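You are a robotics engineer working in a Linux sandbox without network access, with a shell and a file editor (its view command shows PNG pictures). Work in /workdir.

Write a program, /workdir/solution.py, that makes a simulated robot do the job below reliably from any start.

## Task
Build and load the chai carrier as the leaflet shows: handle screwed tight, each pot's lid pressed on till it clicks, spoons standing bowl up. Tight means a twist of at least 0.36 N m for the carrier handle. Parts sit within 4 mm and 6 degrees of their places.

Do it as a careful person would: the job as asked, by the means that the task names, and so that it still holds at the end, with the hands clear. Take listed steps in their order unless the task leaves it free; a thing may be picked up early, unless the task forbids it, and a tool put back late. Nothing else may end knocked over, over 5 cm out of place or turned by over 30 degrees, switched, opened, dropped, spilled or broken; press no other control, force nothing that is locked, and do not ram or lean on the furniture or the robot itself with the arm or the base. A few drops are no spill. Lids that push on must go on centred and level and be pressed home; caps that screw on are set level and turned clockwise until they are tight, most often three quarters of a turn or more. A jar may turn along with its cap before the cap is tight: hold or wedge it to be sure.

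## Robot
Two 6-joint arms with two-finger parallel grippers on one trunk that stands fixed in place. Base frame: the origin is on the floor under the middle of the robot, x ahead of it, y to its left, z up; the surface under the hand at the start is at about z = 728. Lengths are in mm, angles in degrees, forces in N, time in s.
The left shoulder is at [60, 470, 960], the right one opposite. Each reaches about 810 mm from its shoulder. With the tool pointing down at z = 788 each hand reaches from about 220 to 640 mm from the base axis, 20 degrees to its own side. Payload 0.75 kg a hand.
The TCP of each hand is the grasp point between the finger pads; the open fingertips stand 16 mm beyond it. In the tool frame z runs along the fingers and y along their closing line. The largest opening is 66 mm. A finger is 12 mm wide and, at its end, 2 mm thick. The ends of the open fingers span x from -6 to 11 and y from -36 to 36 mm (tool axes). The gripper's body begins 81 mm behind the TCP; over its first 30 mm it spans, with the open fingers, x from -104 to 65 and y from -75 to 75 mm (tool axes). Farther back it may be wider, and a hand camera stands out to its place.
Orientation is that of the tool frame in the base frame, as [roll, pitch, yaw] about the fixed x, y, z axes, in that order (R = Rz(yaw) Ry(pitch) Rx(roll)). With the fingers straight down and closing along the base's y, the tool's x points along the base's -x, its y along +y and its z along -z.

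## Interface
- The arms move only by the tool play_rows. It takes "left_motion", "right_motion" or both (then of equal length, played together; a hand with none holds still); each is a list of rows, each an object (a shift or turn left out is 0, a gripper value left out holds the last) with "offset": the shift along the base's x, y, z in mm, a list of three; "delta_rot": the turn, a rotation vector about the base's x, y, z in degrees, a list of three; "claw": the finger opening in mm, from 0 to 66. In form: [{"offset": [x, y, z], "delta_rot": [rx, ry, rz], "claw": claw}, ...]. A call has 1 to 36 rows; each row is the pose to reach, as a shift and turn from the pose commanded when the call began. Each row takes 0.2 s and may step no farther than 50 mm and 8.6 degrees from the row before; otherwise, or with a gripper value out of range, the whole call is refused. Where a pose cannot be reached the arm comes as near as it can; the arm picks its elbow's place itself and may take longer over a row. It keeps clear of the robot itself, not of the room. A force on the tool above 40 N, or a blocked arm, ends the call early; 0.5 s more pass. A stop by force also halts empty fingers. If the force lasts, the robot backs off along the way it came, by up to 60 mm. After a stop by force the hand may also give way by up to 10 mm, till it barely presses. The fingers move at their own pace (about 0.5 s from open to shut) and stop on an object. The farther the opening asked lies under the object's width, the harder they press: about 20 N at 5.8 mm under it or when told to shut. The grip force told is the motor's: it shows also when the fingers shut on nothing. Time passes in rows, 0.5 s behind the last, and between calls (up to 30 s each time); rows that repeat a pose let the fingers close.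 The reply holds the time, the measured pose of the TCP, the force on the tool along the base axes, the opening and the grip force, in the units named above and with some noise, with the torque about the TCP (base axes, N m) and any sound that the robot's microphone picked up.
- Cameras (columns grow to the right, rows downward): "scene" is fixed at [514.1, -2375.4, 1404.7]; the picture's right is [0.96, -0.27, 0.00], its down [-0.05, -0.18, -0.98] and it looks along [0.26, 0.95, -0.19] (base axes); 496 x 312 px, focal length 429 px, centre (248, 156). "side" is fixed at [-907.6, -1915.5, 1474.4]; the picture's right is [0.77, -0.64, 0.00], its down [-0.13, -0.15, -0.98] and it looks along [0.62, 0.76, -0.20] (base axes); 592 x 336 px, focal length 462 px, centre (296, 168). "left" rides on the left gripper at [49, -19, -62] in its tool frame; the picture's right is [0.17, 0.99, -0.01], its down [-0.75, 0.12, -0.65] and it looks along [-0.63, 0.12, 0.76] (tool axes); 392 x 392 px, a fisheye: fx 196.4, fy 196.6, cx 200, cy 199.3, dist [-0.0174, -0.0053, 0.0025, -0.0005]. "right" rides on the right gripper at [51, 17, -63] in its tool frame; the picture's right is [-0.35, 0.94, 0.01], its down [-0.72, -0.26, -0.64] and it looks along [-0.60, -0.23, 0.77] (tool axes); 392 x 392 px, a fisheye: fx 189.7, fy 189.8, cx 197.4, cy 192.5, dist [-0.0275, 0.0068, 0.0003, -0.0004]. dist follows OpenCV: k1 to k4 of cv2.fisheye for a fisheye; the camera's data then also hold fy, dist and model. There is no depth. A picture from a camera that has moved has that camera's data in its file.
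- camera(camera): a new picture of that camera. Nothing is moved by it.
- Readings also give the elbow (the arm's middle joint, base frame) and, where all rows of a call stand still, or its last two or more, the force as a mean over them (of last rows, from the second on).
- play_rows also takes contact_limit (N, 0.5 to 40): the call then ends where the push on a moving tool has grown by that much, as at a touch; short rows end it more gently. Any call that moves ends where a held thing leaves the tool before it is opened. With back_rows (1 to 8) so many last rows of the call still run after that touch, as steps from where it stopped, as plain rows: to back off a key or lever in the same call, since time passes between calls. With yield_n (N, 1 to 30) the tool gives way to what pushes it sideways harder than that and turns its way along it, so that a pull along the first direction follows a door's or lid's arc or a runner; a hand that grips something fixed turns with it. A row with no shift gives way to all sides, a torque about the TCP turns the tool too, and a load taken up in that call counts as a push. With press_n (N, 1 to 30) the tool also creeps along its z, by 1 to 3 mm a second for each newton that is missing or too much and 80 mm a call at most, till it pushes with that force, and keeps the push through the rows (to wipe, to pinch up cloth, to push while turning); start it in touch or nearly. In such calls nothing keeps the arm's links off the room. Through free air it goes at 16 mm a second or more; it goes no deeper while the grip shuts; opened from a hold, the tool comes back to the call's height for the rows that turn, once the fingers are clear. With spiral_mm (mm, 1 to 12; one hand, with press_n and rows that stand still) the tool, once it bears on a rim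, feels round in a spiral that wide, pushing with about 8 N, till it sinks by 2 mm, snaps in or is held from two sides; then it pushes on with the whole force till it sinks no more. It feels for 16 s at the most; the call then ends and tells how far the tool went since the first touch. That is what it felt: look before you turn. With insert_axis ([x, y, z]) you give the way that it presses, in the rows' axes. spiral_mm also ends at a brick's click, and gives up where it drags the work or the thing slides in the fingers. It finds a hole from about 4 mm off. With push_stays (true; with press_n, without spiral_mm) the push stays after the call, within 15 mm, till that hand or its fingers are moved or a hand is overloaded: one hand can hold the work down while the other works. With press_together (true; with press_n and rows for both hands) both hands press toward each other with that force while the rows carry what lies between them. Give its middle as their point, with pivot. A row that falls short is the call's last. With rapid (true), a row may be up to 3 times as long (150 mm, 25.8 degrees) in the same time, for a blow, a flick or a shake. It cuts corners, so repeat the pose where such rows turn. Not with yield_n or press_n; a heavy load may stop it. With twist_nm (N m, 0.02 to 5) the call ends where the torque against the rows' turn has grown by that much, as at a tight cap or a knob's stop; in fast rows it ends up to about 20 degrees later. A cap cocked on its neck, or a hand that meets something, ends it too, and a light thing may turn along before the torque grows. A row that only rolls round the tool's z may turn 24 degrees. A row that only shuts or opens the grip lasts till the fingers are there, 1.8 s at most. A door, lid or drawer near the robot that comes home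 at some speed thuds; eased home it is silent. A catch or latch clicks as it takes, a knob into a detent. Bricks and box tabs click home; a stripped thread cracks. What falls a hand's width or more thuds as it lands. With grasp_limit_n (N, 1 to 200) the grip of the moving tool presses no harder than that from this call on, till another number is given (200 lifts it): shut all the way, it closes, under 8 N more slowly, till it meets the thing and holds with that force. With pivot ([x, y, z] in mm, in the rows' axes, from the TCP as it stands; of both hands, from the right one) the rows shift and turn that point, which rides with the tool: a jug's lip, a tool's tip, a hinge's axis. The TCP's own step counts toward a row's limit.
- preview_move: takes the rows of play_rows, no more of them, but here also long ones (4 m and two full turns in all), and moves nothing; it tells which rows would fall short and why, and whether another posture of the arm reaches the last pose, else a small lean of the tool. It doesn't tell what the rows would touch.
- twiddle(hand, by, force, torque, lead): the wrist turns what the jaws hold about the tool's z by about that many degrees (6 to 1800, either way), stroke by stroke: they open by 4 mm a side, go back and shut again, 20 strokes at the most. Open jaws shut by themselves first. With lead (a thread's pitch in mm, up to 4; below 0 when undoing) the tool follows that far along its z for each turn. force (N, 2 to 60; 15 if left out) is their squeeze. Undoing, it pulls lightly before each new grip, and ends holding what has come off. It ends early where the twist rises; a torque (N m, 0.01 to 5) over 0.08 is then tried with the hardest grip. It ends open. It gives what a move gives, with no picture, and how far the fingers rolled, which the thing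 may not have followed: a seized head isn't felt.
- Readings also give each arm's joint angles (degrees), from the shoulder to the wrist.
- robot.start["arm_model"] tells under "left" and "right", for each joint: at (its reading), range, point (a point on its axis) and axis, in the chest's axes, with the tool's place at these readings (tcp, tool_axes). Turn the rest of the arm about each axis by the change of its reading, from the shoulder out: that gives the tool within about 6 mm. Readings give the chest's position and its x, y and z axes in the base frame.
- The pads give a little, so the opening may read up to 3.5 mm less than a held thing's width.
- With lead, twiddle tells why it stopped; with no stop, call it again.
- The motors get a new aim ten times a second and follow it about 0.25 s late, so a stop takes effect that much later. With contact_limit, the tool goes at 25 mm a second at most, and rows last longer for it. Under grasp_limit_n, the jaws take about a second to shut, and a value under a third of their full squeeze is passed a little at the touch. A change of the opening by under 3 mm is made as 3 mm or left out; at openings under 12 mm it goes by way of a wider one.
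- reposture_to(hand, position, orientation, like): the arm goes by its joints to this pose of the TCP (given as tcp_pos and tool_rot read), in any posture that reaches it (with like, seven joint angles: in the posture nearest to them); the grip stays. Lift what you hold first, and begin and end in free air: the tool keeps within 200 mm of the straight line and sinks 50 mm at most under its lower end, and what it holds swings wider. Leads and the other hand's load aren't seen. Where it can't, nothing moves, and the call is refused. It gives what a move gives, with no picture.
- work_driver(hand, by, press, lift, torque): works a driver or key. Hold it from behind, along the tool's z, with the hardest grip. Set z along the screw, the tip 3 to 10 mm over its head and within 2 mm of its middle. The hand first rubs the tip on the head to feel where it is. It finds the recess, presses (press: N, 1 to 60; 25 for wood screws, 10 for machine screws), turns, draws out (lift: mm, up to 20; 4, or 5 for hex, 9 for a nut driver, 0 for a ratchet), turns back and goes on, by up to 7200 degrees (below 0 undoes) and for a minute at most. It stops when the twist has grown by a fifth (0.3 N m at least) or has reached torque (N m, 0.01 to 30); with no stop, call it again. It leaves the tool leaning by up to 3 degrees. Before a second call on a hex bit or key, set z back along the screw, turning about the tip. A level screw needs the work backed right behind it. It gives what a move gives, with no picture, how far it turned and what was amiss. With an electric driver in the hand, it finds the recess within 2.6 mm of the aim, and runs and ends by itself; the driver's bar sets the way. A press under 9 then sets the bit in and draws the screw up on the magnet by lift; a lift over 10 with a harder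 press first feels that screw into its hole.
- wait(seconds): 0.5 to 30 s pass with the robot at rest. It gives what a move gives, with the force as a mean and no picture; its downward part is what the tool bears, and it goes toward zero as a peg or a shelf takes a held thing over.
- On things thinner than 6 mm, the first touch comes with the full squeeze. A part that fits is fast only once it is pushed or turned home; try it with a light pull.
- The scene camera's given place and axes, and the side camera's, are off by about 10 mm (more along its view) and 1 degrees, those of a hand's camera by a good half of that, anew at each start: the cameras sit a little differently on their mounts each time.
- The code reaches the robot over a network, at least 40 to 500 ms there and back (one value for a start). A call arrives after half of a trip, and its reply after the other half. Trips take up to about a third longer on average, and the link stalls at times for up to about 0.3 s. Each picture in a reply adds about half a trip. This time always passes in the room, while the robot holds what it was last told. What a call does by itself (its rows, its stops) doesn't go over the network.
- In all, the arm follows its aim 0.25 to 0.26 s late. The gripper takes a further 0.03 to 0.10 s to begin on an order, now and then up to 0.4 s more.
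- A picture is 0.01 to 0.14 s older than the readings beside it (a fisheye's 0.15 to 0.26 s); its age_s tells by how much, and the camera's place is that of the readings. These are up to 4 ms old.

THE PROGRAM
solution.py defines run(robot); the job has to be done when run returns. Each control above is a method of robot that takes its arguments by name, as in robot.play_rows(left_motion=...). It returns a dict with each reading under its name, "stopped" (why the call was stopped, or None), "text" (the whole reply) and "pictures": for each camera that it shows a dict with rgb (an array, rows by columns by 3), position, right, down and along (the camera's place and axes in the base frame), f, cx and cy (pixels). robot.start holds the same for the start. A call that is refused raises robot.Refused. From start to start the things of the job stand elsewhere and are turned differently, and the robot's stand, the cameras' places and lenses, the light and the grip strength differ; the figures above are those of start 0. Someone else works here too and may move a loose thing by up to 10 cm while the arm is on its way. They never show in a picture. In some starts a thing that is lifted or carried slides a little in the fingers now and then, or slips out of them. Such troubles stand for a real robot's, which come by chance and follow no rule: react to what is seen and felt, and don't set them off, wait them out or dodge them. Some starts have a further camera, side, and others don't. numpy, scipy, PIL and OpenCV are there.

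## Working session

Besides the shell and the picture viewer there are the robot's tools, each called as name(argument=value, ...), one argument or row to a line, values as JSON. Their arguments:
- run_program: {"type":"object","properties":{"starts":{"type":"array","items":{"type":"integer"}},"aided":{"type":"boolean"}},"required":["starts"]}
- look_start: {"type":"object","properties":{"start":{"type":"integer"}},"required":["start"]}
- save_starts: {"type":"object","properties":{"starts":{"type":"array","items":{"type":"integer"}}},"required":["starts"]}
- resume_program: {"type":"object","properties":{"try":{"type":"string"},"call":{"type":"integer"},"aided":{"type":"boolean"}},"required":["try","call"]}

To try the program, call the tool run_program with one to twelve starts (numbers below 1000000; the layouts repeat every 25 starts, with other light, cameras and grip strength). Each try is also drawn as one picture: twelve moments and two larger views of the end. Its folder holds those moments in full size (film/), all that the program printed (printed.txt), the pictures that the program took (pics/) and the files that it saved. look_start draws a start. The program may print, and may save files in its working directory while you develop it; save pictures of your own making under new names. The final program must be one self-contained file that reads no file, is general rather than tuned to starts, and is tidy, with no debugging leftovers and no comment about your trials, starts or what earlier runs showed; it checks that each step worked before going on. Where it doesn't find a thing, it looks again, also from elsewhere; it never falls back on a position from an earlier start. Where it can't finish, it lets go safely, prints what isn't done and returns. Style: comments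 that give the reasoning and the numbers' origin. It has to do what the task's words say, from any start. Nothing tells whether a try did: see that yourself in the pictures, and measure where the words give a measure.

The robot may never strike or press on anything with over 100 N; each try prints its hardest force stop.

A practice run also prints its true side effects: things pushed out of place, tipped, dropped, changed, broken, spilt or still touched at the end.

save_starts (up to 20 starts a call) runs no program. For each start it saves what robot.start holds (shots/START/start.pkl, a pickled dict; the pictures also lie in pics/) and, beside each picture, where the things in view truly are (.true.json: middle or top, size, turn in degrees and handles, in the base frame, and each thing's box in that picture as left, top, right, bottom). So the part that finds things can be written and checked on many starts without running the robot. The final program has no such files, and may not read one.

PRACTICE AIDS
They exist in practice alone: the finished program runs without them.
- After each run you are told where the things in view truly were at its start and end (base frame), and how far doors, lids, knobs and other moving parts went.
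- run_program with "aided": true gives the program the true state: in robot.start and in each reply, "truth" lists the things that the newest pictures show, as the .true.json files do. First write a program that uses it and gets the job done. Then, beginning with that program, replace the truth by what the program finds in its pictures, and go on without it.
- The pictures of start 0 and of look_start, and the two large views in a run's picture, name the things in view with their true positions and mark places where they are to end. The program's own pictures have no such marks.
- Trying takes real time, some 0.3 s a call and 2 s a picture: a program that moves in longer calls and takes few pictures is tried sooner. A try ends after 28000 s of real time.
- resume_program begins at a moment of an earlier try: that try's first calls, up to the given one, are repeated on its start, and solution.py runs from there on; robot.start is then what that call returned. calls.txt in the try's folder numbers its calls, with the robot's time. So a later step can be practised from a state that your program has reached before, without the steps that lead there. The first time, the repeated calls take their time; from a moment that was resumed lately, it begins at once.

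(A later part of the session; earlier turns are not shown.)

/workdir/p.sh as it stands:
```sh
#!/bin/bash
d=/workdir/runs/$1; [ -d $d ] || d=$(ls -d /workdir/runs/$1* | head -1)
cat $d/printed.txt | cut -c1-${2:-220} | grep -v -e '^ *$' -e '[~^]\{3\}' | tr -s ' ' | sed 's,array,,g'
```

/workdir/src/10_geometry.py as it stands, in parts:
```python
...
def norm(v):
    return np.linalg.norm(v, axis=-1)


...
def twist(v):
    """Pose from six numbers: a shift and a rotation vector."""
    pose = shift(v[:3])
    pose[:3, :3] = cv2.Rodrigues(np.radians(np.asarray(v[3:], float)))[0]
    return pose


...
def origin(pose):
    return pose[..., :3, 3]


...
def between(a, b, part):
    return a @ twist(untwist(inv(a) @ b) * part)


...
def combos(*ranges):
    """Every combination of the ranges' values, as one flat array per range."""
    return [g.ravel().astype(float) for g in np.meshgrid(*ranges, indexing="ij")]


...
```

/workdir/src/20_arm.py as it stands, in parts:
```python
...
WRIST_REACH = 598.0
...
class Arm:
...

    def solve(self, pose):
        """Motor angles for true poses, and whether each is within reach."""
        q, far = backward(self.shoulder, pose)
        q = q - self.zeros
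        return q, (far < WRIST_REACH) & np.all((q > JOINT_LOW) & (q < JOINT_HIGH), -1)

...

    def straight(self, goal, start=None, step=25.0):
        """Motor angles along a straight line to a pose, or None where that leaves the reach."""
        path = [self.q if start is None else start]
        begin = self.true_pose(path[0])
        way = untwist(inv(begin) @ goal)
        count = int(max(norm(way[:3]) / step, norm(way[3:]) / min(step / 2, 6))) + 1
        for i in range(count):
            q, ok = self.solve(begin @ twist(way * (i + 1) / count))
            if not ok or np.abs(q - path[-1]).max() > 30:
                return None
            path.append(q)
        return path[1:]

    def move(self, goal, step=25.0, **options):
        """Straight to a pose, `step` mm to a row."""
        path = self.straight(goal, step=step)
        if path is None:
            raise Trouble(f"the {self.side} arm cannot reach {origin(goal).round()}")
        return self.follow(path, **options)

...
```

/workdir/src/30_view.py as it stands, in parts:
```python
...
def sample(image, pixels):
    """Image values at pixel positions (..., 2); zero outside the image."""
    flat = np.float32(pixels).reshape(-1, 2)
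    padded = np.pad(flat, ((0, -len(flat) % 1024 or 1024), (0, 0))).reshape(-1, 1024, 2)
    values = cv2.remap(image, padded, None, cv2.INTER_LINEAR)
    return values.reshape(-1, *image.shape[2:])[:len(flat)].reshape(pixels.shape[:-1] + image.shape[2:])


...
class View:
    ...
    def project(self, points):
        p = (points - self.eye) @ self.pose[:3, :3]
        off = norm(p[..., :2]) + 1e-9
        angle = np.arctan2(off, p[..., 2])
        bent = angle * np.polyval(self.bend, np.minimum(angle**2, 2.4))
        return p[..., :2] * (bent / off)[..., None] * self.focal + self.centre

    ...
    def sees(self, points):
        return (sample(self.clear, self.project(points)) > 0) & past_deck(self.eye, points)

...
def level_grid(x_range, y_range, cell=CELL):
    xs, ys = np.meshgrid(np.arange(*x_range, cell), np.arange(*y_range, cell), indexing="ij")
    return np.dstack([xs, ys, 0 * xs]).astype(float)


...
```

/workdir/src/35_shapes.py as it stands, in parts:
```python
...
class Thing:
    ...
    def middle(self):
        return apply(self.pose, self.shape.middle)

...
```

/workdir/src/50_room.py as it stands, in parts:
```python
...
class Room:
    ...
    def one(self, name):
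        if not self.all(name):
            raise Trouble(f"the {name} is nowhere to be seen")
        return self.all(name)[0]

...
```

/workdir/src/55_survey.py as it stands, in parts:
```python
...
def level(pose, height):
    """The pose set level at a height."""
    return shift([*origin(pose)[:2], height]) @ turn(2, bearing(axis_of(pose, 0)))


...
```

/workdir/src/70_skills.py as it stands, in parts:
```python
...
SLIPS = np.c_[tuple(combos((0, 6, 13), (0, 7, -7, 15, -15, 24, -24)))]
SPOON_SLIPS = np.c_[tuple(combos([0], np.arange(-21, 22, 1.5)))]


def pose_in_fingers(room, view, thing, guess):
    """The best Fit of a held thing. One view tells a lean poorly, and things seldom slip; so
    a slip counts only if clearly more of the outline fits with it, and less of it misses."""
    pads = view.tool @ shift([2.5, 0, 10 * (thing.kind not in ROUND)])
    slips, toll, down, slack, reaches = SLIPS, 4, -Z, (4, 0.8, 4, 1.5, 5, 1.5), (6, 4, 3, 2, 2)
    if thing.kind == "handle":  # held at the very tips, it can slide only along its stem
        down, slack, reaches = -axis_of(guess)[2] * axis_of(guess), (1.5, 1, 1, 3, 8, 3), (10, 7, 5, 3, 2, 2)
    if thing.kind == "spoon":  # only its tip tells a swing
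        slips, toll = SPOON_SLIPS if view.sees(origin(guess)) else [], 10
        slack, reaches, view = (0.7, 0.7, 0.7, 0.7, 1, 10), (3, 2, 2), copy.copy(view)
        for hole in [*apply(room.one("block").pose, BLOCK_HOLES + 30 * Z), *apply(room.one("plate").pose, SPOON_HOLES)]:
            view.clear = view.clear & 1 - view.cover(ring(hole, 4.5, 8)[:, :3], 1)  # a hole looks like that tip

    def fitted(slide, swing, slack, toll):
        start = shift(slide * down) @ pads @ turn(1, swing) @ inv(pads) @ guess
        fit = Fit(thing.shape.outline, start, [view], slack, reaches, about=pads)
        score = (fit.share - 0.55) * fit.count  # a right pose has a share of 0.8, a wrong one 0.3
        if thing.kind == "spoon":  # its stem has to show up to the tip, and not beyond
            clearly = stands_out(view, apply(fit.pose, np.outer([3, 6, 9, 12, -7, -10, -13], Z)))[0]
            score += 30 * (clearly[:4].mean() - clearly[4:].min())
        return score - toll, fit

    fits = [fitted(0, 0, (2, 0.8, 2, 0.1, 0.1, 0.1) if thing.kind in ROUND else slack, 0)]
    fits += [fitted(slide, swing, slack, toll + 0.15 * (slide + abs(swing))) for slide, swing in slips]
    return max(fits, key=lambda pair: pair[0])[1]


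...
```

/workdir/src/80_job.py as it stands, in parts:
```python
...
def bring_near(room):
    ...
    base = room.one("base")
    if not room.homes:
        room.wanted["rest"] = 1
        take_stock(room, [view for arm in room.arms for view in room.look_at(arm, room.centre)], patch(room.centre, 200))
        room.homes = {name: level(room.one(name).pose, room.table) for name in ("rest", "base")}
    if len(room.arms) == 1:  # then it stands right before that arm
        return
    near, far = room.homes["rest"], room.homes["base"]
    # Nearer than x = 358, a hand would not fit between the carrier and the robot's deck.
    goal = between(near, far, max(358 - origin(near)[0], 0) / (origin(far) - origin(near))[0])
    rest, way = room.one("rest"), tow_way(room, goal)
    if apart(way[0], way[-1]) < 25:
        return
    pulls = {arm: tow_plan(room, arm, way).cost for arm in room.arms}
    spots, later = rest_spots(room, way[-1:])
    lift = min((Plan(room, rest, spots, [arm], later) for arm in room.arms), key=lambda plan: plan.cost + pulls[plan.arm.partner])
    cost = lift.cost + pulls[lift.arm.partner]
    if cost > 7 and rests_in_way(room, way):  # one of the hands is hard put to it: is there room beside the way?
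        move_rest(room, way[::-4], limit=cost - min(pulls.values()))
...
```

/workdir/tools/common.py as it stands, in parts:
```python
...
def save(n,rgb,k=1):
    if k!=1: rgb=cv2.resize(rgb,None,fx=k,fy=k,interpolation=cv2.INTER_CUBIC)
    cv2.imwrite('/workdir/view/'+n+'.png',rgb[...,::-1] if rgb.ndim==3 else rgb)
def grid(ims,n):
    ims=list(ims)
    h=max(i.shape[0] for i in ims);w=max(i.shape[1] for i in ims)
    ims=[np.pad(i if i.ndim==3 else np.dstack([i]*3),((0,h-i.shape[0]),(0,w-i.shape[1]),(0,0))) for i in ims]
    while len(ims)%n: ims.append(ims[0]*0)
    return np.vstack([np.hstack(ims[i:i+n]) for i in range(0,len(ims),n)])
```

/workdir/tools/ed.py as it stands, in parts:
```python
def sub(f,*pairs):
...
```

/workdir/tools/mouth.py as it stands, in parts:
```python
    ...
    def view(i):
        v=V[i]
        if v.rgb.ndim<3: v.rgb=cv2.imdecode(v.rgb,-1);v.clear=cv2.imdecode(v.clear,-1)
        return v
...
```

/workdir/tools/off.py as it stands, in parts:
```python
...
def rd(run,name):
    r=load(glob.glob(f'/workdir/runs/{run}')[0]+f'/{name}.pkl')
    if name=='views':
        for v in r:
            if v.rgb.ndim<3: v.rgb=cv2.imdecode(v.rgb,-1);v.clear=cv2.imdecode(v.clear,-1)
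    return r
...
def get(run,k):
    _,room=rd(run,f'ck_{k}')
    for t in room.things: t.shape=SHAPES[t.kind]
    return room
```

```bash
cd /workdir && ./p.sh 067_start80 200 | sed -n '/CHECKPOINT 2/,/CHECKPOINT 4/p' | cut -c1-200 | head -90
```

```text
[165/54] CHECKPOINT 2 clock 313.5
[174/56] tow gap 12.35
[174/56] PLAN rest left True 3.37 12.0 12.0 [-89. 45.6 19.3] [579.8 196.9 733.7]
[179/57] seen rest 1.9 [ 0.1 0.5 0.2 -0. -0. -0.1]
[181/57] at [ 0. 0.1 -0.3 0.1 -0.1 -0.1]
[182/57] width 10.8 [-1.5 -0.8 -0.4 0. -0.2 -0.1]
[184/58] hold rest 0.93 43 [-1.1 0.3 -0.8 0.1 1.5 -0.3] 10.8
[186/58] PLAN plate right True 0.86 14.0 14.0 [127. 0. 4.9] [426.7 -51.1 774.7]
[190/59] seen plate 1.65 [ 1.6 2.3 1.8 0.1 0. -0. ]
[192/59] at [ 0.1 -0.6 -0.2 0.1 0.1 -0.1]
[193/59] width 27.0 [-0.3 -0.7 -0. 0. -0.1 -0.1]
[196/59] towed [ 0.6 -0.6 -0.3 0.3 -0.4 0.7] [([442.0, -48.0, 762.0], -103.0, 0)] [([341.0, -273.0, 746.0], -56.0, 91)]
[200/60] carrier 0.78 331 [-2.3 8.1 0.1 -0.3 0.1 -2.9]
[201/60] tight route 0.33
[204/61] hold rest 0.75 45 [ 0.3 0.5 0.3 -0.1 -0.3 0.2] 10.8
[206/61] put [ 1.3 -1.5 -1.1]
[209/62] seen rest 1.98 [ 1.7 -1.6 -0. 0. 0. -0. ]
[209/62] CHECKPOINT 3 clock 415.4
[209/62] PLAN handle right True 5.32 15.36 77.0 [ 0. 10.3 73.8] [437.6 -51. 779.8]
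[213/63] seen handle 1.41 [ 0.9 -1.6 -0.5 -0.1 0.3 -0.4]
[217/63] at [-1.4 0.5 -1.9 -0.1 -0.2 -0.5]
[218/63] width 9.0 [-2.5 0.1 -1.6 0.2 -0.3 -0.1]
[220/64] hold handle 0.74 134 [-0.8 -0.7 -0.5 -0.2 -1. 0.1] 9.0
[224/65] hold handle 0.81 134 [ 0.3 0.1 -0.2 -0.5 -0. 0. ] 9.0
[224/65] carrier 0.8 60 [-0.3 2. 1.3 0. 0.2 0.5]
[225/65] over [-0.1 0.6 3.9]
[226/65] enter 1.0 [ 0.3 -0.5 -8. ] [ -4.5 -11.1 4.6]
[228/66] carrier 0.86 87 [ 0.5 -1.2 1. -0. 0.3 -0. ]
[228/66] down True [ 1.1 -0.8 -1.3] [(([ 0., -0.]), 47.0, 0)]
[231/67] carrier 0.71 141 [-0.1 -0.4 1.9 0.2 0.2 -0.3]
[231/67] INSPECT handle 1.4 1.68 1.0 [ 2.8 -1.1 -1.3] 1.76 [(([ 0., -0.]), 47.0, 0)]
[231/67] PLAN plate left True 0.61 14.0 14.0 [-131.9 -0. 3.7] [437.9 -51.2 776.5]
[238/68] seen plate 1.64 [-2.3 0.4 -0.8 -0. 0. -0.2]
[240/68] at [ 0.2 -0.3 -0.3 0.2 0.1 0. ]
[241/68] width 27.0 [ 1. -1.5 -0.4 0.2 0.2 0. ]
[245/69] bar 1.79 [-1.5 0.3 42.8] -113.62 [([441.0, -48.0, 852.0], 67.0, 0)]
Trouble with the handle screwed on tight: the right arm cannot reach [438. -50. 913.].
[246/69] TROUBLE Trouble at screw_on_handle>move
[255/70] carrier 0.72 321 [ 1. -2. 0.2 0.1 -0.1 -0.5]
[255/70] looked again []
[255/70] PLAN plate left True 2.4 28.0 28.0 [-133. -0. 2.6] [435.8 -51.7 774.9]
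[260/71] seen plate 1.8 [ 0.2 0.9 0.4 -0. 0. -0. ]
[262/71] at [ 0.6 -0.3 -1. 0. 0. 0.2]
[263/71] width 27.0 [ 0.7 -1.2 -0.5 0.1 0. 0.3]
[267/72] bar 1.96 [-2.4 2.2 43.2] -114.16 [([441.0, -48.0, 852.0], 67.0, 0)]
Trouble with the handle screwed on tight: the right arm cannot reach [439. -51. 911.].
[268/72] TROUBLE Trouble at screw_on_handle>move
[277/73] carrier 0.72 318 [ 0.4 0.3 0.7 0. -0.1 -0.2]
[310/89] looked again []
[310/89] PLAN plate left True 2.8 49.0 49.0 [-56.2 -0. 0.5] [436. -52.1 775.4]
[313/90] seen plate 1.69 [ 0.6 1.1 -0.1 -0. 0.1 -0.1]
[315/90] at [ 1.2 0.2 -0.3 0.1 -0.1 0.3]
[316/90] width 27.0 [ 1. 0. -0.2 0.2 -0.1 0.2]
[320/91] bar 1.94 [-1.9 1. 44.9] -113.72 [([441.0, -48.0, 852.0], 67.0, 0)]
Trouble with the handle screwed on tight: the right arm cannot reach [438. -51. 913.].
[321/91] TROUBLE Trouble at screw_on_handle>move
[330/92] carrier 0.71 312 [-0.4 0.1 0.4 0.1 -0.1 0.2]
[363/108] looked again []
[363/108] PLAN plate left True 3.43 14.0 14.0 [-131.9 -70. 3.7] [436.2 -51.7 775.1]
[366/109] seen plate 1.37 [ 0.4 1.3 0. -0. 0. -0.1]
[370/109] at [ 0.5 -0.8 -0.8 0.2 0.1 0.4]
[371/109] width 7.4 [ 0.8 -1.1 -0.5 0.2 0.2 0.4]
[375/110] bar 1.93 [-2.2 2.8 42.9] -114.1 [([441.0, -48.0, 852.0], 67.0, 0)]
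[393/110] stroke 159.9 [-1. -1.4 -0.4] [-4.1 -6.3 0.9] [ 31. -12. -12.] 16.7 33.0 [([442.0, -48.0, 851.0], -117.0, 0)] [([442.0, -48.0, 762.0], -104.0, 0)]
[414/110] stroke 159.77 [-0.9 -1.7 -1.8] [-1.9 -4.2 -2.7] [39. -2. -9.] 16.4 31.2 [([442.0, -48.0, 850.0], 64.0, 0)] [([442.0, -48.0, 762.0], -104.0, 0)]
[434/110] stroke 160.23 [-0.6 -1.1 1.2] [ 9.9 11.3 1.4] [-13. 40. -4.] 17.1 33.0 [([442.0, -48.0, 850.0], -116.0, 0)] [([442.0, -48.0, 762.0], -104.0, 0)]
[454/110] stroke 159.66 [-1.6 -1.2 2. ] [ -7.8 -8.5 -12.2] [10. 13. -2.] 16.7 32.7 [([441.0, -49.0, 852.0], 64.0, 1)] [([441.0, -49.0, 765.0], -104.0, 1)]
[474/110] stroke 159.86 [-0.1 -2.9 0.4] [5.5 6.3 0.3] [ 5. 25. -6.] 17.1 33.2 [([443.0, -49.0, 848.0], -116.0, 0)] [([443.0, -49.0, 762.0], -104.0, 0)]
[494/110] stroke 160.2 [-1.5 -1.7 0.4] [-7.5 -9.6 -4.1] [38. -4. -5.] 17.1 33.3 [([441.0, -49.0, 848.0], 61.0, 0)] [([441.0, -49.0, 762.0], -105.0, 0)]
[515/110] stroke 159.98 [-0.4 -1.8 -3.5] [4.8 2.2 4.8] [-12. 40. -9.] 16.4 32.1 [([443.0, -48.0, 847.0], -116.0, 0)] [([443.0, -48.0, 762.0], -104.0, 0)]
[535/110] twist 154.78 [ 6.7 5.7 -0.1] [-13. 16. 24.] 17.1 33.2 [([441.0, -49.0, 847.0], 69.0, 0)] [([441.0, -49.0, 762.0], -105.0, 0)]
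[536/110] twist 157.27 [-11. -12.6 -2.2] [ 20. -16. 19.] 17.1 33.2 [([441.0, -49.0, 847.0], 67.0, 0)] [([441.0, -49.0, 762.0], -105.0, 0)]
[537/110] stroke 157.3 [-1.3 -1.9 0.1] [-15.4 -17.7 -7.6] [21. 8. -7.] 17.1 33.3 [([442.0, -49.0, 847.0], 67.0, 0)] [([442.0, -49.0, 762.0], -105.0, 0)]
[545/110] twist -8.09 [8.7 9.1 0.7] [-20. 36. 27.] 16.4 32.7 [([440.0, -50.0, 847.0], 52.0, 0)] [([440.0, -50.0, 762.0], -105.0, 0)]
[546/110] twist -5.88 [-6.8 -8.8 -1. ] [28. -4. 39.] 16.4 33.5 [([440.0, -50.0, 847.0], 50.0, 0)] [([440.0, -50.0, 762.0], -105.0, 0)]
[547/110] twist -3.57 [12.4 12.8 3.6] [-23. 25. 48.] 16.7 33.0 [([440.0, -50.0, 847.0], 48.0, 0)] [([440.0, -50.0, 762.0], -105.0, 0)]
[548/110] twist -1.47 [ 8. 8. -0.8] [-6. 26. 57.] 16.7 33.6 [([440.0, -50.0, 847.0], 46.0, 0)] [([440.0, -50.0, 762.0], -105.0, 0)]
[549/110] twist 0.73 [10.2 9.1 1.1] [-15. 32. 64.] 16.7 32.6 [([440.0, -50.0, 847.0], 45.0, 0)] [([440.0, -50.0, 762.0], -105.0, 0)]
[550/110] stroke 0.2 [-1.5 -1.1 -2. ] [5.9 5.6 0.3] [-5. 7. 8.] 16.7 33.2 [([440.0, -50.0, 847.0], 45.0, 0)] [([440.0, -50.0, 762.0], -105.0, 0)]
[554/110] CHECKPOINT 4 clock 942.6
```

```bash
cd /workdir/tools && cat > x.py <<'E'
from off import *
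ims=[]
for run in ('067_start80','067_start222','067_start225','067_start221'):
    V=rd(run,'views')[:38];room=get(run,0)
    G=level_grid((100,800),(-650,550),2.5)+room.table*Z
    st=[]
    for v in V:
        px=v.project(G);ok=(sample(v.clear,px)>0)&(norm(G-v.eye)<650)
        im=np.float32(cv2.remap(v.rgb,np.float32(px),None,cv2.INTER_LINEAR));im[~ok]=np.nan;st.append(im)
    im=np.uint8(np.nan_to_num(np.nanmedian(st,0)))
    for x in (200,250,300,350,400): im[int((x-100)/2.5),::6]=(0,255,0)
    ims.append(np.ascontiguousarray(im[::-1,::-1]))
save('a',grid(ims,2))
E
python3 x.py 2>/dev/null; sed -n 1,60p ../src/50_room.py
```

```text
# --------------------------------------------------------------------------------------
# What stands where, and ways through it.
# --------------------------------------------------------------------------------------
# The rest of the hand in tool axes, as convex pieces (from the task's figures and from
# pictures of one hand by the other): the fingers' rail, the wrist, the bracket on its back.
HAND_BODY = [box((-30, 25), (-75, 75), (-76, -102)), box((-32, 28), (-30, 30), (-100, -215)),
             box((-115, -30), (-23, 23), (-88, -137))]
CAMERA_BODY = box((-14, 14), (-14, 14), (3, -20))  # in the camera's axes
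# The robot's own deck, where rows are cut short: it ends at x = 180 and z = 840, and bears the arms' feet.
DECK = np.vstack([rod([x, -600, 820], [x, 600, 820], 21, 15) for x in (160, 125)]
                 + [rod([100, y, 860], [60, y, 990], 70, 45) for y in (-470, 470)])
# A way leaves each of its ends by one of these steps aside, and then by one of the rises.
SIDESTEPS = [0 * Z, *[far * heading(angle) + 15 * Z for far in (35, 75) for angle in range(0, 360, 45)]]
KEPT_LEVEL = ("pot", "plate")  # one would spill, the other swing in the fingers
RISES = (0, 50, 100, 160, 220)
RESERVE = 2.5  # room that a plan leaves, since a grip never comes out quite as planned


def hand_pieces(arm):
    return HAND_BODY + [apply(arm.told_mount, CAMERA_BODY)]


def clearance(poses, pieces, obstacles, floor=-np.inf):
    """Least gap between the convex pieces, at each of the poses, and the spheres or the
    floor. Gaps over 30 mm are not told apart."""
    if len(poses) > 300:  # in lots, to spare memory
        return np.concatenate([clearance(lot, pieces, obstacles, floor)
                               for lot in np.array_split(poses, len(poses) // 300 + 1)])
    gap = np.full(len(poses), 30.0)
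    for piece in pieces if len(poses) else []:
        corners = apply(poses, piece)
        gap = np.minimum(gap, corners[..., 2].min(1) - floor)
        reach = obstacles[:, 3:] + 30
        near = obstacles[np.all((obstacles[:, :3] + reach > corners.min((0, 1)))
                                & (obstacles[:, :3] - reach < corners.max((0, 1))), 1)]
        apart = cdist(corners.mean(1), near[:, :3]) - near[:, 3] - norm(piece - piece.mean(0)).max()
        i, j = np.nonzero(apart < gap[:, None])
        local = np.einsum("nij,ni->nj", poses[i, :3, :3], near[j, :3] - origin(poses)[i])
        faces = faces_of(piece)
        np.minimum.at(gap, i, (local @ faces[:, :3].T + faces[:, 3]).max(1) - near[j, 3])
    return gap


class Room:
    """The table and everything on it, as spheres that the hands keep away from."""

    def __init__(self, robot):
        self.arms = [Arm(robot, "left"), Arm(robot, "right")]
        self.arms[1].partner, self.arms[0].partner = self.arms
        self.table = TABLE_ABOUT
        # Till the table has been surveyed, nothing goes lower than the tallest part stands.
        self.floor = TABLE_ABOUT + 160
        self.centre = None  # the spot of the table where the ring plate lay
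        self.facing = 0.0  # the way from there to the back of the table
        self.ground = None  # the sides of the patch of table that the parts stood on
        self.things, self.fixtures = [], [DECK]
        self.wanted = dict(STOCK)  # how many of each thing there have to be
        self.homes = {}  # where the things stood that are moved only for a while
        self.in_work = None  # the thing that was handled last
        self.failed = []  # tool poses at which something went wrong
```

View /workdir/view/a.png

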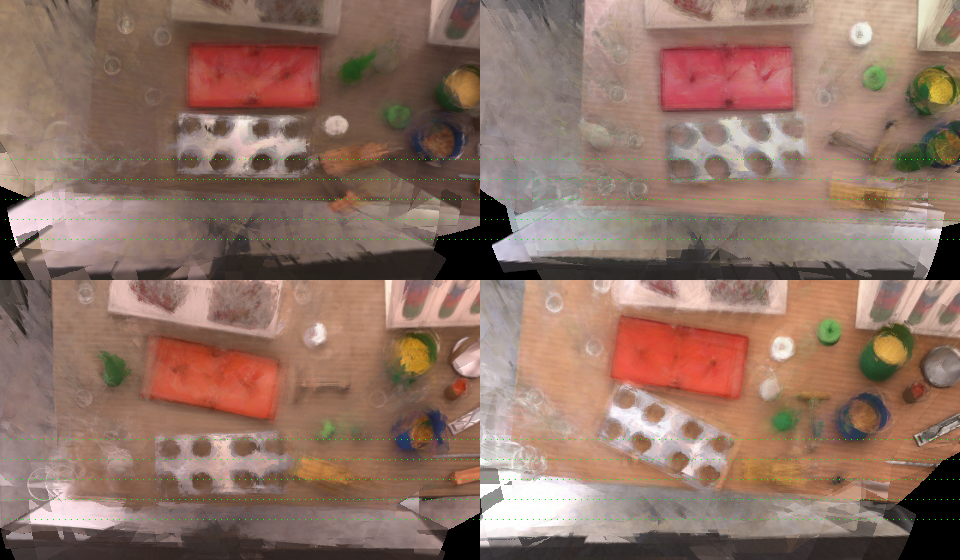

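```bash
cd /workdir && ./p.sh 067_start223 170 | sed -n '/CHECKPOINT 15/,/CHECKPOINT 16/p' | cut -c1-170 | head -80; ./p.sh 067_start214 330 | grep -B6 -A8 "930/158. robot" | cut -c1-330
```

```text
[795/127] CHECKPOINT 15 clock 1394.9
[795/127] PLAN spoon right True 1.98 19.13 20.0 [-1.1 0. 87.3] [448.8 -98.6 742.2]
[798/128] seen spoon 1.68 [-0.4 0.2 -0. -0.3 -0.5 -2.1]
[800/128] at [ 0.5 -0.8 0.3 0.1 0.2 -0.2]
[801/128] width 4.2 [-0.3 -0.4 0.2 0.1 0. -0. ]
[803/129] hold spoon 1.0 64 [-0.4 0.5 -0.1 0. -1.4 -0.1] 4.2
[806/130] hold spoon 0.63 64 [-0. 0.3 0. 0.1 -0.1 -3.8] 4.2
[806/130] carrier 0.77 254 [-0.9 0.7 0.6 -0.4 -0.1 -0. ]
[811/130] over [-2.1 -0.3 0.3]
[812/130] enter None [-1.2 0.4 -1.6] [-5.2 -4.1 9.9]
[812/130] down False [-1.2 0.4 25.4] [(([ 0., 56.]), 41.0, 3)]
[815/131] hold spoon 0.72 64 [-0.1 0. 0. -0. -0.3 1.1] 4.2
[815/131] carrier 0.77 229 [-0.1 0.1 0.8 -0.4 -0.3 -0.1]
[820/131] over [1.5 1.1 5.4]
[821/131] enter None [ 1.1 2.5 -1.4] [10.4 7.1 14. ]
[821/131] down False [ 1.1 2.5 25.6] [(([-2., 59.]), 41.0, 3)]
[824/132] hold spoon 0.61 64 [ 0. 0.2 0. 0. 0.1 -1. ] 4.2
[824/132] carrier 0.76 227 [ 0.1 -0.1 0.8 -0.4 -0.2 0.1]
[827/132] over [-0.4 -0.3 3.4]
[828/132] enter None [ 1.2 0.6 -1.6] [0.1 0.1 8.3]
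[828/132] down False [ 1.2 0.6 25.4] [(([-0.1, 61. ]), 41.0, 3)]
[831/133] hold spoon 0.69 62 [-0.1 0.3 -0. 0. -0.6 -2.8] 4.2
[831/133] carrier 0.76 226 [ 0.1 -0.1 0.7 -0.4 -0.2 -0.1]
[836/133] over [ 0.3 -0.7 2. ]
[837/133] enter None [ 1.5 0.5 -1.7] [ 4.7 2.7 10. ]
[837/133] down False [ 1.5 0.5 25.3] [(([-1., 58.]), 41.0, 5)]
[840/134] hold spoon 0.78 64 [-0.1 -0.1 0.2 -0.1 1.9 2.4] 4.5
[840/134] carrier 0.78 234 [-0.2 0.1 0.6 -0.4 -0.2 0.1]
[841/134] over [0.3 0.5 2.3]
[842/134] enter None [ 0.3 1.8 -1.6] [15.9 12.6 13.8]
[842/134] down False [ 0.3 1.8 25.4] [(([ 0., 57.]), 41.0, 3)]
[845/135] hold spoon 0.89 63 [ 0. 0.1 0. 0. 0.1 -0.9] 4.5
[845/135] carrier 0.76 227 [-0. -0.1 0.8 -0.4 -0.2 -0.1]
[850/135] over [-0. -0.4 4.2]
[851/135] enter None [ 1.2 1.4 -2.1] [13.5 10. 12.7]
[851/135] down False [ 1.2 1.4 24.9] [(([-3., 60.]), 41.0, 4)]
[854/136] hold spoon 0.76 64 [ 0.2 -0.2 0.1 -0. 0.6 1.1] 4.5
[854/136] carrier 0.77 227 [ 0. -0.1 0.7 -0.4 -0.3 0.1]
[858/136] over [0.2 0.2 3.9]
[859/136] enter None [ 0.9 -0.4 -2.1] [ 1.6 0.9 10.5]
[859/136] down False [ 0.9 -0.4 24.9] [(([ 0., 57.]), 41.0, 3)]
[862/137] hold spoon 0.65 64 [ 0. 0.1 0. -0. 0. 0.1] 4.5
[862/137] carrier 0.76 230 [-0. -0.2 0.9 -0.4 -0.2 -0. ]
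[863/137] over [-0.3 -0.4 4.5]
[864/137] enter None [ 2. -0.1 -2.2] [-17.7 -13.8 2.3]
[864/137] down False [ 2. -0.1 24.8] [(([ 1.9, 61. ]), 41.0, 3)]
Trouble with the far spoon in its hole: the spoon does not go into its place.
[865/137] TROUBLE Trouble at insert
[868/138] hold spoon 0.97 64 [ 0. -0. -0. -0. 0. 1.] 4.5
[873/138] over [0.1 1.1 3.4]
[874/138] enter None [ 0.3 1.1 -6.1] [ 3. -0.4 5.2]
[876/138] put [ 1.7 -0. -0.8]
[879/139] seen spoon 1.73 [ 1.3 1.2 0. -1.1 1.7 6.3]
[882/140] carrier 0.77 294 [ 0.9 -0.4 0.6 0.1 -0.2 -0. ]
[888/143] looked again []
[888/143] PLAN spoon right True 2.45 19.1 17.5 [ 0.6 -0. 87.3] [448.8 -98.5 742. ]
[891/144] seen spoon 1.62 [ 0.2 -0.5 0. 0.8 0.5 -6.5]
[895/144] at [-1. 0.6 -0.5 -0.4 -0.1 0. ]
[896/144] width 4.2 [-1. 0.6 -0.5 -0.4 -0.1 0. ]
[898/145] hold spoon 1.0 66 [ 0.1 0.3 0. 0. 0.6 -2.2] 4.2
[901/146] hold spoon 0.68 66 [ 0.2 -0.6 -0. -0.1 0. 4.2] 4.2
[901/146] carrier 0.77 255 [-0.8 0.5 0.6 -0.5 -0.1 0.1]
[906/146] over [ 0.1 -0.1 3.1]
[907/146] enter None [ 0. -1.7 -8.7] [-18.8 -13.5 -0.5]
[909/146] down True [1.3 0.6 2. ] [(([-2., 59.]), 14.0, 1)]
[912/147] carrier 0.73 230 [ 0. -0. 0.9 -0.4 -0.2 0. ]
[912/147] INSPECT spoon 1.0 1.21 0.56 [ 1.6 -1.6 0.5] 0.47 [(([ 1., 60.]), 4.0, 3)]
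[912/147] spoon shows 0.91
[912/147] CHECKPOINT 16 clock 1575.3
[916/157] spoon shows 1.01
[916/157] CHECKPOINT 17 clock 1703.6
[916/157] PUSH right 1.79 11.29 194.07 10.07 35.0 -140.0 [-5.5 84. 3.5]
[921/157] towed [ 4.7 -0.5 -2.8 0. 0.4 -0.2] [([419.0, -30.0, 749.0], -73.0, 0)] [([419.0, -30.0, 834.0], -156.0, 0)]
[926/158] carrier 0.86 286 [-0.4 -1.7 0.8 0.1 -0.1 0.3]
[926/158] PUSH right 1.61 14.5 149.8 9.54 21.0 -120.0 [-7.6 87.5 3. ]
[930/158] robot says {'right hand out of reach, approached as far as the arm can': "row 3 (row 3: the arm would meet the robot's body; short by 4.0 mm and 0.0 degrees)"}
[933/158] towed [-4.3 -0.4 0.1 -0.3 -0.3 -0.6] [([462.0, -15.0, 749.0], -71.0, 0)] [([462.0, -15.0, 834.0], -154.0, 0)]
[938/159] carrier 0.83 286 [-3.4 -1.6 1.1 0.1 -0.1 1.4]
[938/159] PUSH right 1.52 19.14 104.48 7.68 28.0 -130.0 [-1.9 86.9 2. ]
[944/159] towed [-0.5 -1.5 0. 0.4 0.4 -0.2] [([508.0, -1.0, 749.0], -68.0, 0)] [([508.0, -1.0, 834.0], -151.0, 0)]
[949/160] carrier 0.82 304 [-5.1 -2.4 0.4 0.1 -0. 2.9]
[949/160] PUSH right 1.58 19.96 54.78 4.46 42.0 -120.0 [15.7 88.6 -0.8]
[955/160] towed [-4.4 -3.4 -3.1 0.2 -0.3 -0.1] [([548.0, 0.0, 749.0], -73.0, 0)] [([548.0, 0.0, 834.0], -156.0, 0)]
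[962/161] carrier 0.82 271 [ 4.7 -2.1 0.7 0.2 -0.1 -4.9]
```

```bash
cd /workdir/tools && cat > e.py <<'E'
from ed import *
sub('70_skills.py', '''SPOON_SLIPS = np.c_[tuple(combos([0], np.arange(-21, 22, 1.5)))]
''', '''SPOON_SLIPS = np.c_[tuple(combos([0], np.arange(-21, 22, 1.5)))]
# How many more points of the outline a wrong lean may fit by chance: most for what is seen end on.
SLIP_TOLLS = {"sleeve": 16, "lid": 10, "spoon": 10}
''',
'''    slips, toll, down, slack, reaches = SLIPS, 4, -Z, (4, 0.8, 4, 1.5, 5, 1.5), (6, 4, 3, 2, 2)
''', '''    slips, down, slack, reaches = SLIPS, -Z, (4, 0.8, 4, 1.5, 5, 1.5), (6, 4, 3, 2, 2)
''',
'''        slips, toll = SPOON_SLIPS if view.sees(origin(guess)) else [], 10
''', '''        slips = SPOON_SLIPS if view.sees(origin(guess)) else []
''',
'''    fits += [fitted(slide, swing, slack, toll + 0.15 * (slide + abs(swing))) for slide, swing in slips]
''', '''    fits += [fitted(slide, swing, slack, SLIP_TOLLS.get(thing.kind, 4) + 0.15 * (slide + abs(swing))) for slide, swing in slips]
''')
sub('20_arm.py', '''    def solve(self, pose):
        """Motor angles for true poses, and whether each is within reach."""
''', '''    def solve(self, pose, reach=WRIST_REACH):
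        """Motor angles for true poses, and whether each is within reach."""
''', '(far < WRIST_REACH) & np.all', '(far < reach) & np.all',
'''    def straight(self, goal, start=None, step=25.0):
''', '''    def straight(self, goal, start=None, step=25.0, reach=WRIST_REACH):
''', '''self.solve(begin @ twist(way * (i + 1) / count))''', '''self.solve(begin @ twist(way * (i + 1) / count), reach)''',
'''        """Straight to a pose, `step` mm to a row."""
        path = self.straight(goal, step=step)
''', '''        """Straight to a pose, `step` mm to a row. It may take a little more reach than was planned."""
        path = self.straight(goal, step=step, reach=WRIST_REACH + 4)
''')
sub('80_job.py', '''    # Nearer than x = 358, a hand would not fit between the carrier and the robot's deck.
    goal = between(near, far, max(358 - origin(near)[0], 0) / (origin(far) - origin(near))[0])
''', '''    # Nearer than x = 358, a hand would not fit between the carrier and the robot's deck. Beyond
    # 405 an upright hand is stretched; there the table goes on for 120 mm before the rest's middle.
    onward = max(np.clip(origin(near)[0], 358, 405) - origin(near)[0], -30)
    goal = between(near, far, onward / (origin(far) - origin(near))[0])
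''')
E
python3 e.py; cd ..; grep -n "def between" -A8 src/10_geometry.py; grep -n "WRIST_REACH" src/*.py; sed -n 60,232p src/50_room.py
```

```text
117:def between(a, b, part):
118-    return a @ twist(untwist(inv(a) @ b) * part)
119-
120-
121-def aimed(point, azimuth, tilt, roll=0.0):
122-    """Tool pose whose fingers point `tilt` off straight down, toward `azimuth`.
123-    Without roll the closing line is level and the hand's camera is underneath."""
124-    return shift(point) @ turn(2, azimuth) @ turn(1, 180.0 - np.asarray(tilt)) @ turn(2, roll)
125-
src/20_arm.py:8:WRIST_REACH = 598.0
src/20_arm.py:91:    def solve(self, pose, reach=WRIST_REACH):
src/20_arm.py:171:    def straight(self, goal, start=None, step=25.0, reach=WRIST_REACH):
src/20_arm.py:186:        path = self.straight(goal, step=step, reach=WRIST_REACH + 4)
src/60_plan.py:90:    spare = np.minimum(spare.min(-1), WRIST_REACH - far).min(0)
src/60_plan.py:102:    cost += 0.7 * np.exp(-np.abs(WRIST_REACH - far[0]) / 20)  # a stretched arm is less steady
        self.failed = []  # tool poses at which something went wrong
        self.reserve = RESERVE

    def all(self, name):
        return [thing for thing in self.things if thing.name == name]

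    def one(self, name):
        if not self.all(name):
            raise Trouble(f"the {name} is nowhere to be seen")
        return self.all(name)[0]

    def loose(self, name):
        return [thing for thing in self.all(name) if thing.seat is None]

    def carrier(self):
        return [thing for thing in self.things if thing.seat is not None or thing.kind == "base"]

    def top_of_carrier(self):
        return self.one("plate" if any(thing.kind == "plate" for thing in self.carrier()) else "base")

    def on_table(self, ahead, aside):
        """Spots so far from the centre toward the back of the table, and so far to its left."""
        return apply(shift(self.centre) @ turn(2, self.facing), box(ahead, aside, [0]))

    def nearest_arm(self, point):
        return min(self.arms, key=lambda arm: norm(origin(arm.shoulder) - point))

    def resting(self, but=None):
        return [thing for thing in self.things if thing not in (but, *[arm.held for arm in self.arms])]

    def obstacles(self, ignore=()):
        return np.vstack([t.spheres() for t in self.resting() if t not in ignore] + self.fixtures)

    def body_of(self, arm):
        """An arm's hand, forearm and load, as an obstacle to the other arm."""
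        wrist = apply(arm.pose, -HAND * Z)
        hand = [(a + b) / 2 for piece in hand_pieces(arm) for i, a in enumerate(piece) for b in piece[i:]]
        parts = [spheres(apply(arm.pose, np.vstack(finger_pieces(arm.width) + hand)), 12),
                 rod(apply(arm.pose, -70 * Z), wrist, 35, 25), rod(wrist, arm.reply[arm.side + "_elbow"], 45, 40)]
        if arm.held:
            arm.held.pose = arm.pose @ arm.in_hand
            parts.append(arm.held.spheres())
        return np.vstack(parts)

    def home(self, arm):
        """Out to the arm's own side, high over the table and out of the other's way."""
        return arm.solve(aimed(origin(arm.nominal) + [300, -60 * arm.sign, 110 if arm.held else 50], -12 * arm.sign, 10))[0]

    def raised(self, arm, q, rise):
        """The way straight up from a posture, drawn in toward the shoulder where it must be."""
        pose = arm.true_pose(q)
        for back in (0, 0.3, 0.6, 1.0) if rise else ():
            path = arm.straight(shift(rise * (Z - back * heading(arm.outward(origin(pose))))) @ pose, q, 20)
            if path is not None:
                return path
        return []

    def route(self, arm, goal):
        """Motor angles that lead to a posture without touching anything, or None."""
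        pieces = finger_pieces(arm.width) + hand_pieces(arm)
        if arm.held:
            pieces += [apply(arm.in_hand, piece) for piece in arm.held.shape.pieces]
        ends, other = arm.true_pose(np.array([arm.q, goal])), self.body_of(arm.partner)
        other[:, 3] += max(clearance(ends, pieces, other).min() - 12, 0)  # a wide berth, if the ends allow
        obstacles = np.vstack([self.obstacles(), other])
        end_gaps = clearance(ends, pieces, obstacles, self.floor)
        if end_gaps[1] < -3:
            return None
        # Should these sag on a long way, their far edges drop by up to 80 and 40 mm.
        far = arm.held and np.abs(goal - arm.q).max() > 25
        wanted_rise = {"plate": 160, "rest": 100}.get(arm.held.kind, 0) if far else 0

        def lack(path):
            """How much of its safe distance a path lacks at the worst; 1 is a touch."""
            path = np.array(path)
            poses = arm.true_pose(np.vstack([path, (path[1:] + path[:-1]) / 2]))
            if np.abs(np.diff(path, axis=0)).max(initial=0) > 31 or self.spills(arm, poses):
                return np.inf
            # 22 mm allows for sag and cut corners; near the ends, what they leave will do.
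            away = cdist(origin(poses), origin(ends))
            need = np.minimum(22, (np.minimum(end_gaps - 2, 10) + 0.12 * np.maximum(away - 40, 0)).min(1))
            # Away from the ends, stay over the glasses too: one may have been moved.
            aside = cdist(origin(poses)[:, :2], origin(ends)[:, :2]).min(1)
            floor = np.maximum(self.floor, self.table + 80 * (aside > 80))
            return max(0, ((need - clearance(poses, pieces, obstacles, floor)) / np.maximum(need, 5)).max())

        def exits(q, steps):
            """The best way out to each height."""
            legs = [[q] + leg for step in steps
                    for leg in [arm.straight(shift(step) @ arm.true_pose(q), q, 12)] if leg]
            legs = [leg for leg in legs if lack(leg) < 0.6] or [[q]]
            return [min((leg + self.raised(arm, leg[-1], rise) for leg in legs), key=lack) for rise in RISES]

        best = (0.6, None)
        for steps, via in ((SIDESTEPS[:1], []), (SIDESTEPS, []), (SIDESTEPS, [self.home(arm)])):
            if not via:
                lasts = exits(goal, steps)
                pairs = [(first, last[::-1], min(up, down)) for up, first in zip(RISES, exits(arm.q, steps))
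                         for down, last in zip(RISES, lasts)]
            for path, last, rise in sorted(pairs, key=lambda pair: len(pair[0] + pair[1])):
                for q in via + last[:1]:
                    path = path + self.sweep(arm, path[-1], q)
                path = path + last[1:]
                best = min(best, (max(lack(path), (wanted_rise - rise) / 300), path[1:]), key=lambda pair: pair[0])
                if best[0] < 0.1:
                    return best[1]
        note('tight route', best[0])  #DEV
        return best[1]

    def spills(self, arm, poses):
        return arm.held and arm.held.kind in KEPT_LEVEL and \
            lean(poses @ arm.in_hand).max() > lean(arm.pose @ arm.in_hand) + 12

    def sweep(self, arm, start, goal):
        """Evenly from one posture to another, with what is held kept level if it has to be."""
        count = int(np.max(np.abs(goal - start) / [3.5, 3.5, 4.5, 7, 6, 7])) + 1
        path = np.linspace(start, goal, count + 1)[1:]
        if arm.held and arm.held.kind in KEPT_LEVEL and not arm.held.toppled:
            ups = np.linspace(*axis_of(arm.true_pose(np.array([start, goal])) @ arm.in_hand), count + 1)[1:]
            for q, up in zip(path, unit(ups)):
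                wrist = arm.true_pose(q) @ shift(-HAND * Z)
                righting = np.degrees(np.cross(axis_of(wrist @ arm.in_hand), up)) @ wrist[:3, :3]
                upright, ok = arm.solve(wrist @ twist(np.r_[0, 0, 0, righting]) @ shift(HAND * Z))
                if ok:
                    q[:] = upright
        return list(path)

    def travel(self, arm, goal):
        path = self.route(arm, goal)
        if path is None:
            self.failed.append(arm.true_pose(goal))
            raise Trouble(f"no free way for the {arm.side} arm")
        arm.extra_trail *= 0.7
        stopped = arm.follow(path)
        if stopped:
            raise Trouble(f"the {arm.side} arm was stopped on its way: {stopped}")
        miss = untwist(inv(arm.true_pose(goal)) @ arm.pose)
        arm.command_known &= norm(miss[:3]) < 6 and norm(miss[3:]) < 1  # what friction can explain
        arm.fix_command()
        if norm(origin(arm.pose) - origin(arm.true_pose(goal))) > 14:
            raise Trouble(f"the {arm.side} arm is held up at {origin(arm.pose).round()}")

    def is_parked(self, arm):
        return norm(origin(arm.pose) - origin(arm.true_pose(self.home(arm)))) < 30

    def park(self, arm):
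        if not self.is_parked(arm):
            self.travel(arm, self.home(arm))

    def look_at(self, arm, point, swing=0, tilt=5, away=210):
        """Take a picture of a spot, from about `away` with the least tilt that the arm can
        reach; steeper if the deck would hide it. Gives it in a list, empty if there is no way."""
        if arm not in self.arms:
            return []
        if not arm.partner.held:
            self.park(arm.partner)
        for more in (0, 50, 100):
            tilts = np.r_[tilt:62:4.0, tilt - 4:-25:-4.0]
            q, ok = arm.solve(aimed(point, arm.outward(point) + swing, tilts)
                              @ shift(np.outer(away + more + tilts, [0.08, 0, -1])))
            in_sight = ok & past_deck(origin(arm.true_pose(q) @ arm.mount), point - 40 * X)
            for goal in q[in_sight if in_sight.any() else ok][:4:3]:
                pose, pieces = arm.true_pose(goal[None]), finger_pieces(arm.width) + hand_pieces(arm)
                obstacles = np.vstack([self.obstacles(), self.body_of(arm.partner) + [0, 0, 0, 18]])
                if clearance(pose, pieces, obstacles, self.floor) > 12 and self.route(arm, goal) is not None:
                    try:
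                        self.travel(arm, goal)
                    except Trouble as trouble:  # a picture from where it has got to may do as well
                        print(f"On the way to look: {trouble}.")
                    return [arm.look()]
        return []
```

```bash
cd /workdir && grep -h '!!MOVED' runs/0{49,50,51,52,64,67}*/printed.txt | sed 's/.*MOVED //; s/ \[.*//' | sort | uniq -c; grep '!!MOVED carrier base' runs/0{49,50,51,52,64,67}*/printed.txt | head; grep -n "homes" src/*.py
```

```text
      4 carrier handle
     14 cutting glass
      8 green fennel pot
      1 green pot lid
      6 spacer sleeve
      2 stirring spoon
      1 white sugar pot
src/50_room.py:58:        self.homes = {}  # where the things stood that are moved only for a while
src/80_job.py:202:    if not room.homes:
src/80_job.py:205:        room.homes = {name: level(room.one(name).pose, room.table) for name in ("rest", "base")}
src/80_job.py:208:    near, far = room.homes["rest"], room.homes["base"]
src/80_job.py:269:    way = straight_way(base.pose, room.homes["base"], 40)
src/80_job.py:277:    base, rest, homes = room.one("base"), room.one("rest"), room.homes
src/80_job.py:279:        _, y, _, _, _, yaw = untwist(inv(base.pose) @ homes["base"])
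src/80_job.py:283:        push_toward(room, homes["base"])
src/80_job.py:284:    if apart(base.pose, homes["base"]) > 40:
src/80_job.py:286:    if apart(rest.pose, homes["rest"]) > 30:
src/80_job.py:287:        spots = homes["rest"] @ shift(box((0, -15, 15), (0, -15, 15), [0]))
src/90_run.py:76:    steps += [step for step in LAST_STEPS if room.homes and not attempt(robot, room, *step)]
src/dev.py:58:    if isinstance(room, tuple): room = room[0]; room.homes = {'rest': room.rest_home, 'base': room.base_home}; room.wanted = dict(STOCK, rest=1); room.in_work = None
```

```bash
cd /workdir/tools && cat > e.py <<'E'
from ed import *
sub('55_survey.py', '''    room.one("base")
    room.ground''', '''    room.homes = {"base": level(room.one("base").pose, room.table)}
    room.ground''')
sub('80_job.py', '''    if not room.homes:
''', '''    if "rest" not in room.homes:
''', '''        room.homes = {name: level(room.one(name).pose, room.table) for name in ("rest", "base")}
''', '''        room.homes["rest"] = level(room.one("rest").pose, room.table)
''')
sub('90_run.py', 'if room.homes and not', 'if "rest" in room.homes and not')
E
python3 e.py; cd ..; cat tools/mock.py | head -60; cat src/10_geometry.py | head -50
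```

```text
exec(open('/workdir/tools/off.py').read())
LOG=[];W={'w':0,'turn':0}
def note(*a): LOG.append(a)
def play(self,commands,claw=None,**o):
    self.command=commands[-1];q=self.aim()
    if len(commands)==1: W['turn']+=q[5]-self.q[5];self.q=self.q.copy();self.q[5]=q[5]
    if claw is not None: self.width=W['w'] if claw==0 else min(claw,66)
    self.reply=dict(self.reply);self.reply[self.side+'_torque']=[0,0,.7*(W['turn']>1480)];W['rows']+=len(commands);W['calls']+=1
def follow(self,path,effort=0.,**o):
    self.q=np.array(path[-1]);self.command=forward(self.nominal,self.q);self.heard+='click';W['rows']+=len(path)+1;W['calls']+=1
    self.reply=dict(self.reply);self.reply[self.side+'_elbow']=origin(self.shoulder@turn(2,self.q[0])@turn(1,self.q[1])@shift(UPPER_ARM))
class V0: index=0
Arm.play=play;Arm.follow=follow;Arm.look=lambda s:V0();Arm.fix_command=lambda s:None
def refit(t,*a,**k): t=copy.copy(t);t.merit=2;t.in_view=1;return t
def check_hold(room,arm): arm.held.pose=arm.pose@arm.in_hand;return V0()
def locate_carrier(*a): return True
def inspect(room,t,v): t.pose=room.one('base').pose@t.seat;W['w']=17
def search(name,*a,**k): return [Thing('rest',W['rest'])]
def find_bar(room,arm,h): stand_handle(room,h,46,heading(np.random.uniform(0,180)))
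def find_carrier(room,arm=None):
    if not look_round(room,room.one('base').middle,(0,),arm): print('NO VIEW')
def press_on(arm): pass
def take_stock(room,*a): room.things.append(Thing('rest',W['rest']))
_grasp=grasp
def grasp(room,plan): W['w']=plan.width;_grasp(room,plan);W['w']=17 if plan.thing.seat is not None else plan.width
import os
Arm.strength=lambda s:float(os.environ.get('GRIP',33))
_lift=lift_plate
def lift_plate(room,plan,sagging):
    _lift(room,plan,sagging)
    if sagging: plan.arm.move(shift(50*Z)@plan.arm.pose);plan.arm.in_hand=inv(plan.end_grip)
if os.environ.get('N'): STEPS[:]=STEPS[:int(os.environ['N'])]
ALL=[*range(25),27,28,30,55,38,63,64,40,68,46]
def load_room(s):
    d=surveys()[s%25];room=rd(d,'room')
    c=lambda s:np.array([t for t in truth(s) if t['name']=='carrier base'][0]['centre']);dv=(c(s)-c(s%25))*[1,1,0]
    for t in room.things: t.pose=shift(dv)@t.pose
    room.fixtures=[f+np.r_[dv,0] for f in room.fixtures];room.centre=room.centre+dv
    room.facing=0.;room.reserve=RESERVE;room.failed=[];room.homes={};room.wanted=dict(STOCK);room.floor=room.table;room.fixtures.append(DECK)
    for t in room.things: t.shape=SHAPES[t.kind];t.seat=None
    for a in room.arms: a.partner=room.arms[a is room.arms[0]];a.heard='';a.robot=types.SimpleNamespace(Refused=KeyError);a.extra_trail=np.zeros((2,6));a.effort=0
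    if not room.all('sleeve'): room.things.append(Thing('sleeve',shift([668.4,-359.4,room.table])))
    room.ground=ConvexHull(np.vstack([apply(t.pose,t.shape.corners)[:,:2] for t in room.things if t.name in STOCK])).equations
    W.update(rest=shift(-19*Z)@room.one('plate').pose,turn=0,rows=0,calls=0)
    if d.endswith('t21'): W['rest']=W['rest']@turn(2,18)
    return room
if __name__=='__main__':
  sel=eval(sys.argv[2]) if len(sys.argv)>2 else ALL
  for s in sel[int(sys.argv[1])::2]:
    room=load_room(s);d=f'start{s}';t0=time.time();LOG.clear();out=''
    class R: Refused=KeyError
    for what,step,*args in STEPS:
        for tries in range(3):
            try: step(room,*args);room.failed=[];room.reserve=RESERVE;break
            except Trouble as e:
                if not out: dump(f'/tmp/fail{d.split("start")[1]}.pkl',room)
                out+=f'[{what[:14]}: {e} @'+'>'.join(f.name for f in traceback.extract_tb(e.__traceback__)[2:])+'] '
                room.failed += [arm.pose for arm in room.arms if not room.is_parked(arm)];clear_hands(room)
        else: out+='FAIL';break
    P=[l for l in LOG if l[0]=='PLAN']
"""Builds and loads the chai carrier in the leaflet's order: sleeve, ring plate, handle, six
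glasses, two pots, their lids, two spoons.

The arms' readings are off by more than the parts' play, so each arm first calibrates itself on
the ring plate. The parts are then found by fitting their outlines to the hand cameras' pictures.
Every part is looked at before it is taken, in the fingers, over its seat and once it is there;
after any trouble the hands let go, the table is looked over, and the step is tried again.
"""
import contextlib
import copy
import functools

import cv2
import numpy as np
from scipy import ndimage
from scipy.linalg import block_diag
from scipy.optimize import least_squares
from scipy.spatial import ConvexHull
from scipy.spatial.distance import cdist
from scipy.spatial.transform import Rotation

# --------------------------------------------------------------------------------------
# Geometry. Poses are 4x4 matrices, lengths mm, angles degrees; all helpers broadcast.
# --------------------------------------------------------------------------------------
X, Y, Z = np.eye(3)


def norm(v):
    return np.linalg.norm(v, axis=-1)


def unit(v):
    return v / (norm(v)[..., None] + 1e-12)


def wrap(angle, period=360.0):
    return (angle + period / 2) % period - period / 2


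def bearing(v):
    """Direction of a vector seen from above."""
    return np.degrees(np.arctan2(v[..., 1], v[..., 0]))


def heading(angle):
    """Level unit vector with that bearing."""
    a = np.radians(angle)
    return np.stack([np.cos(a), np.sin(a), 0 * a], -1)
```

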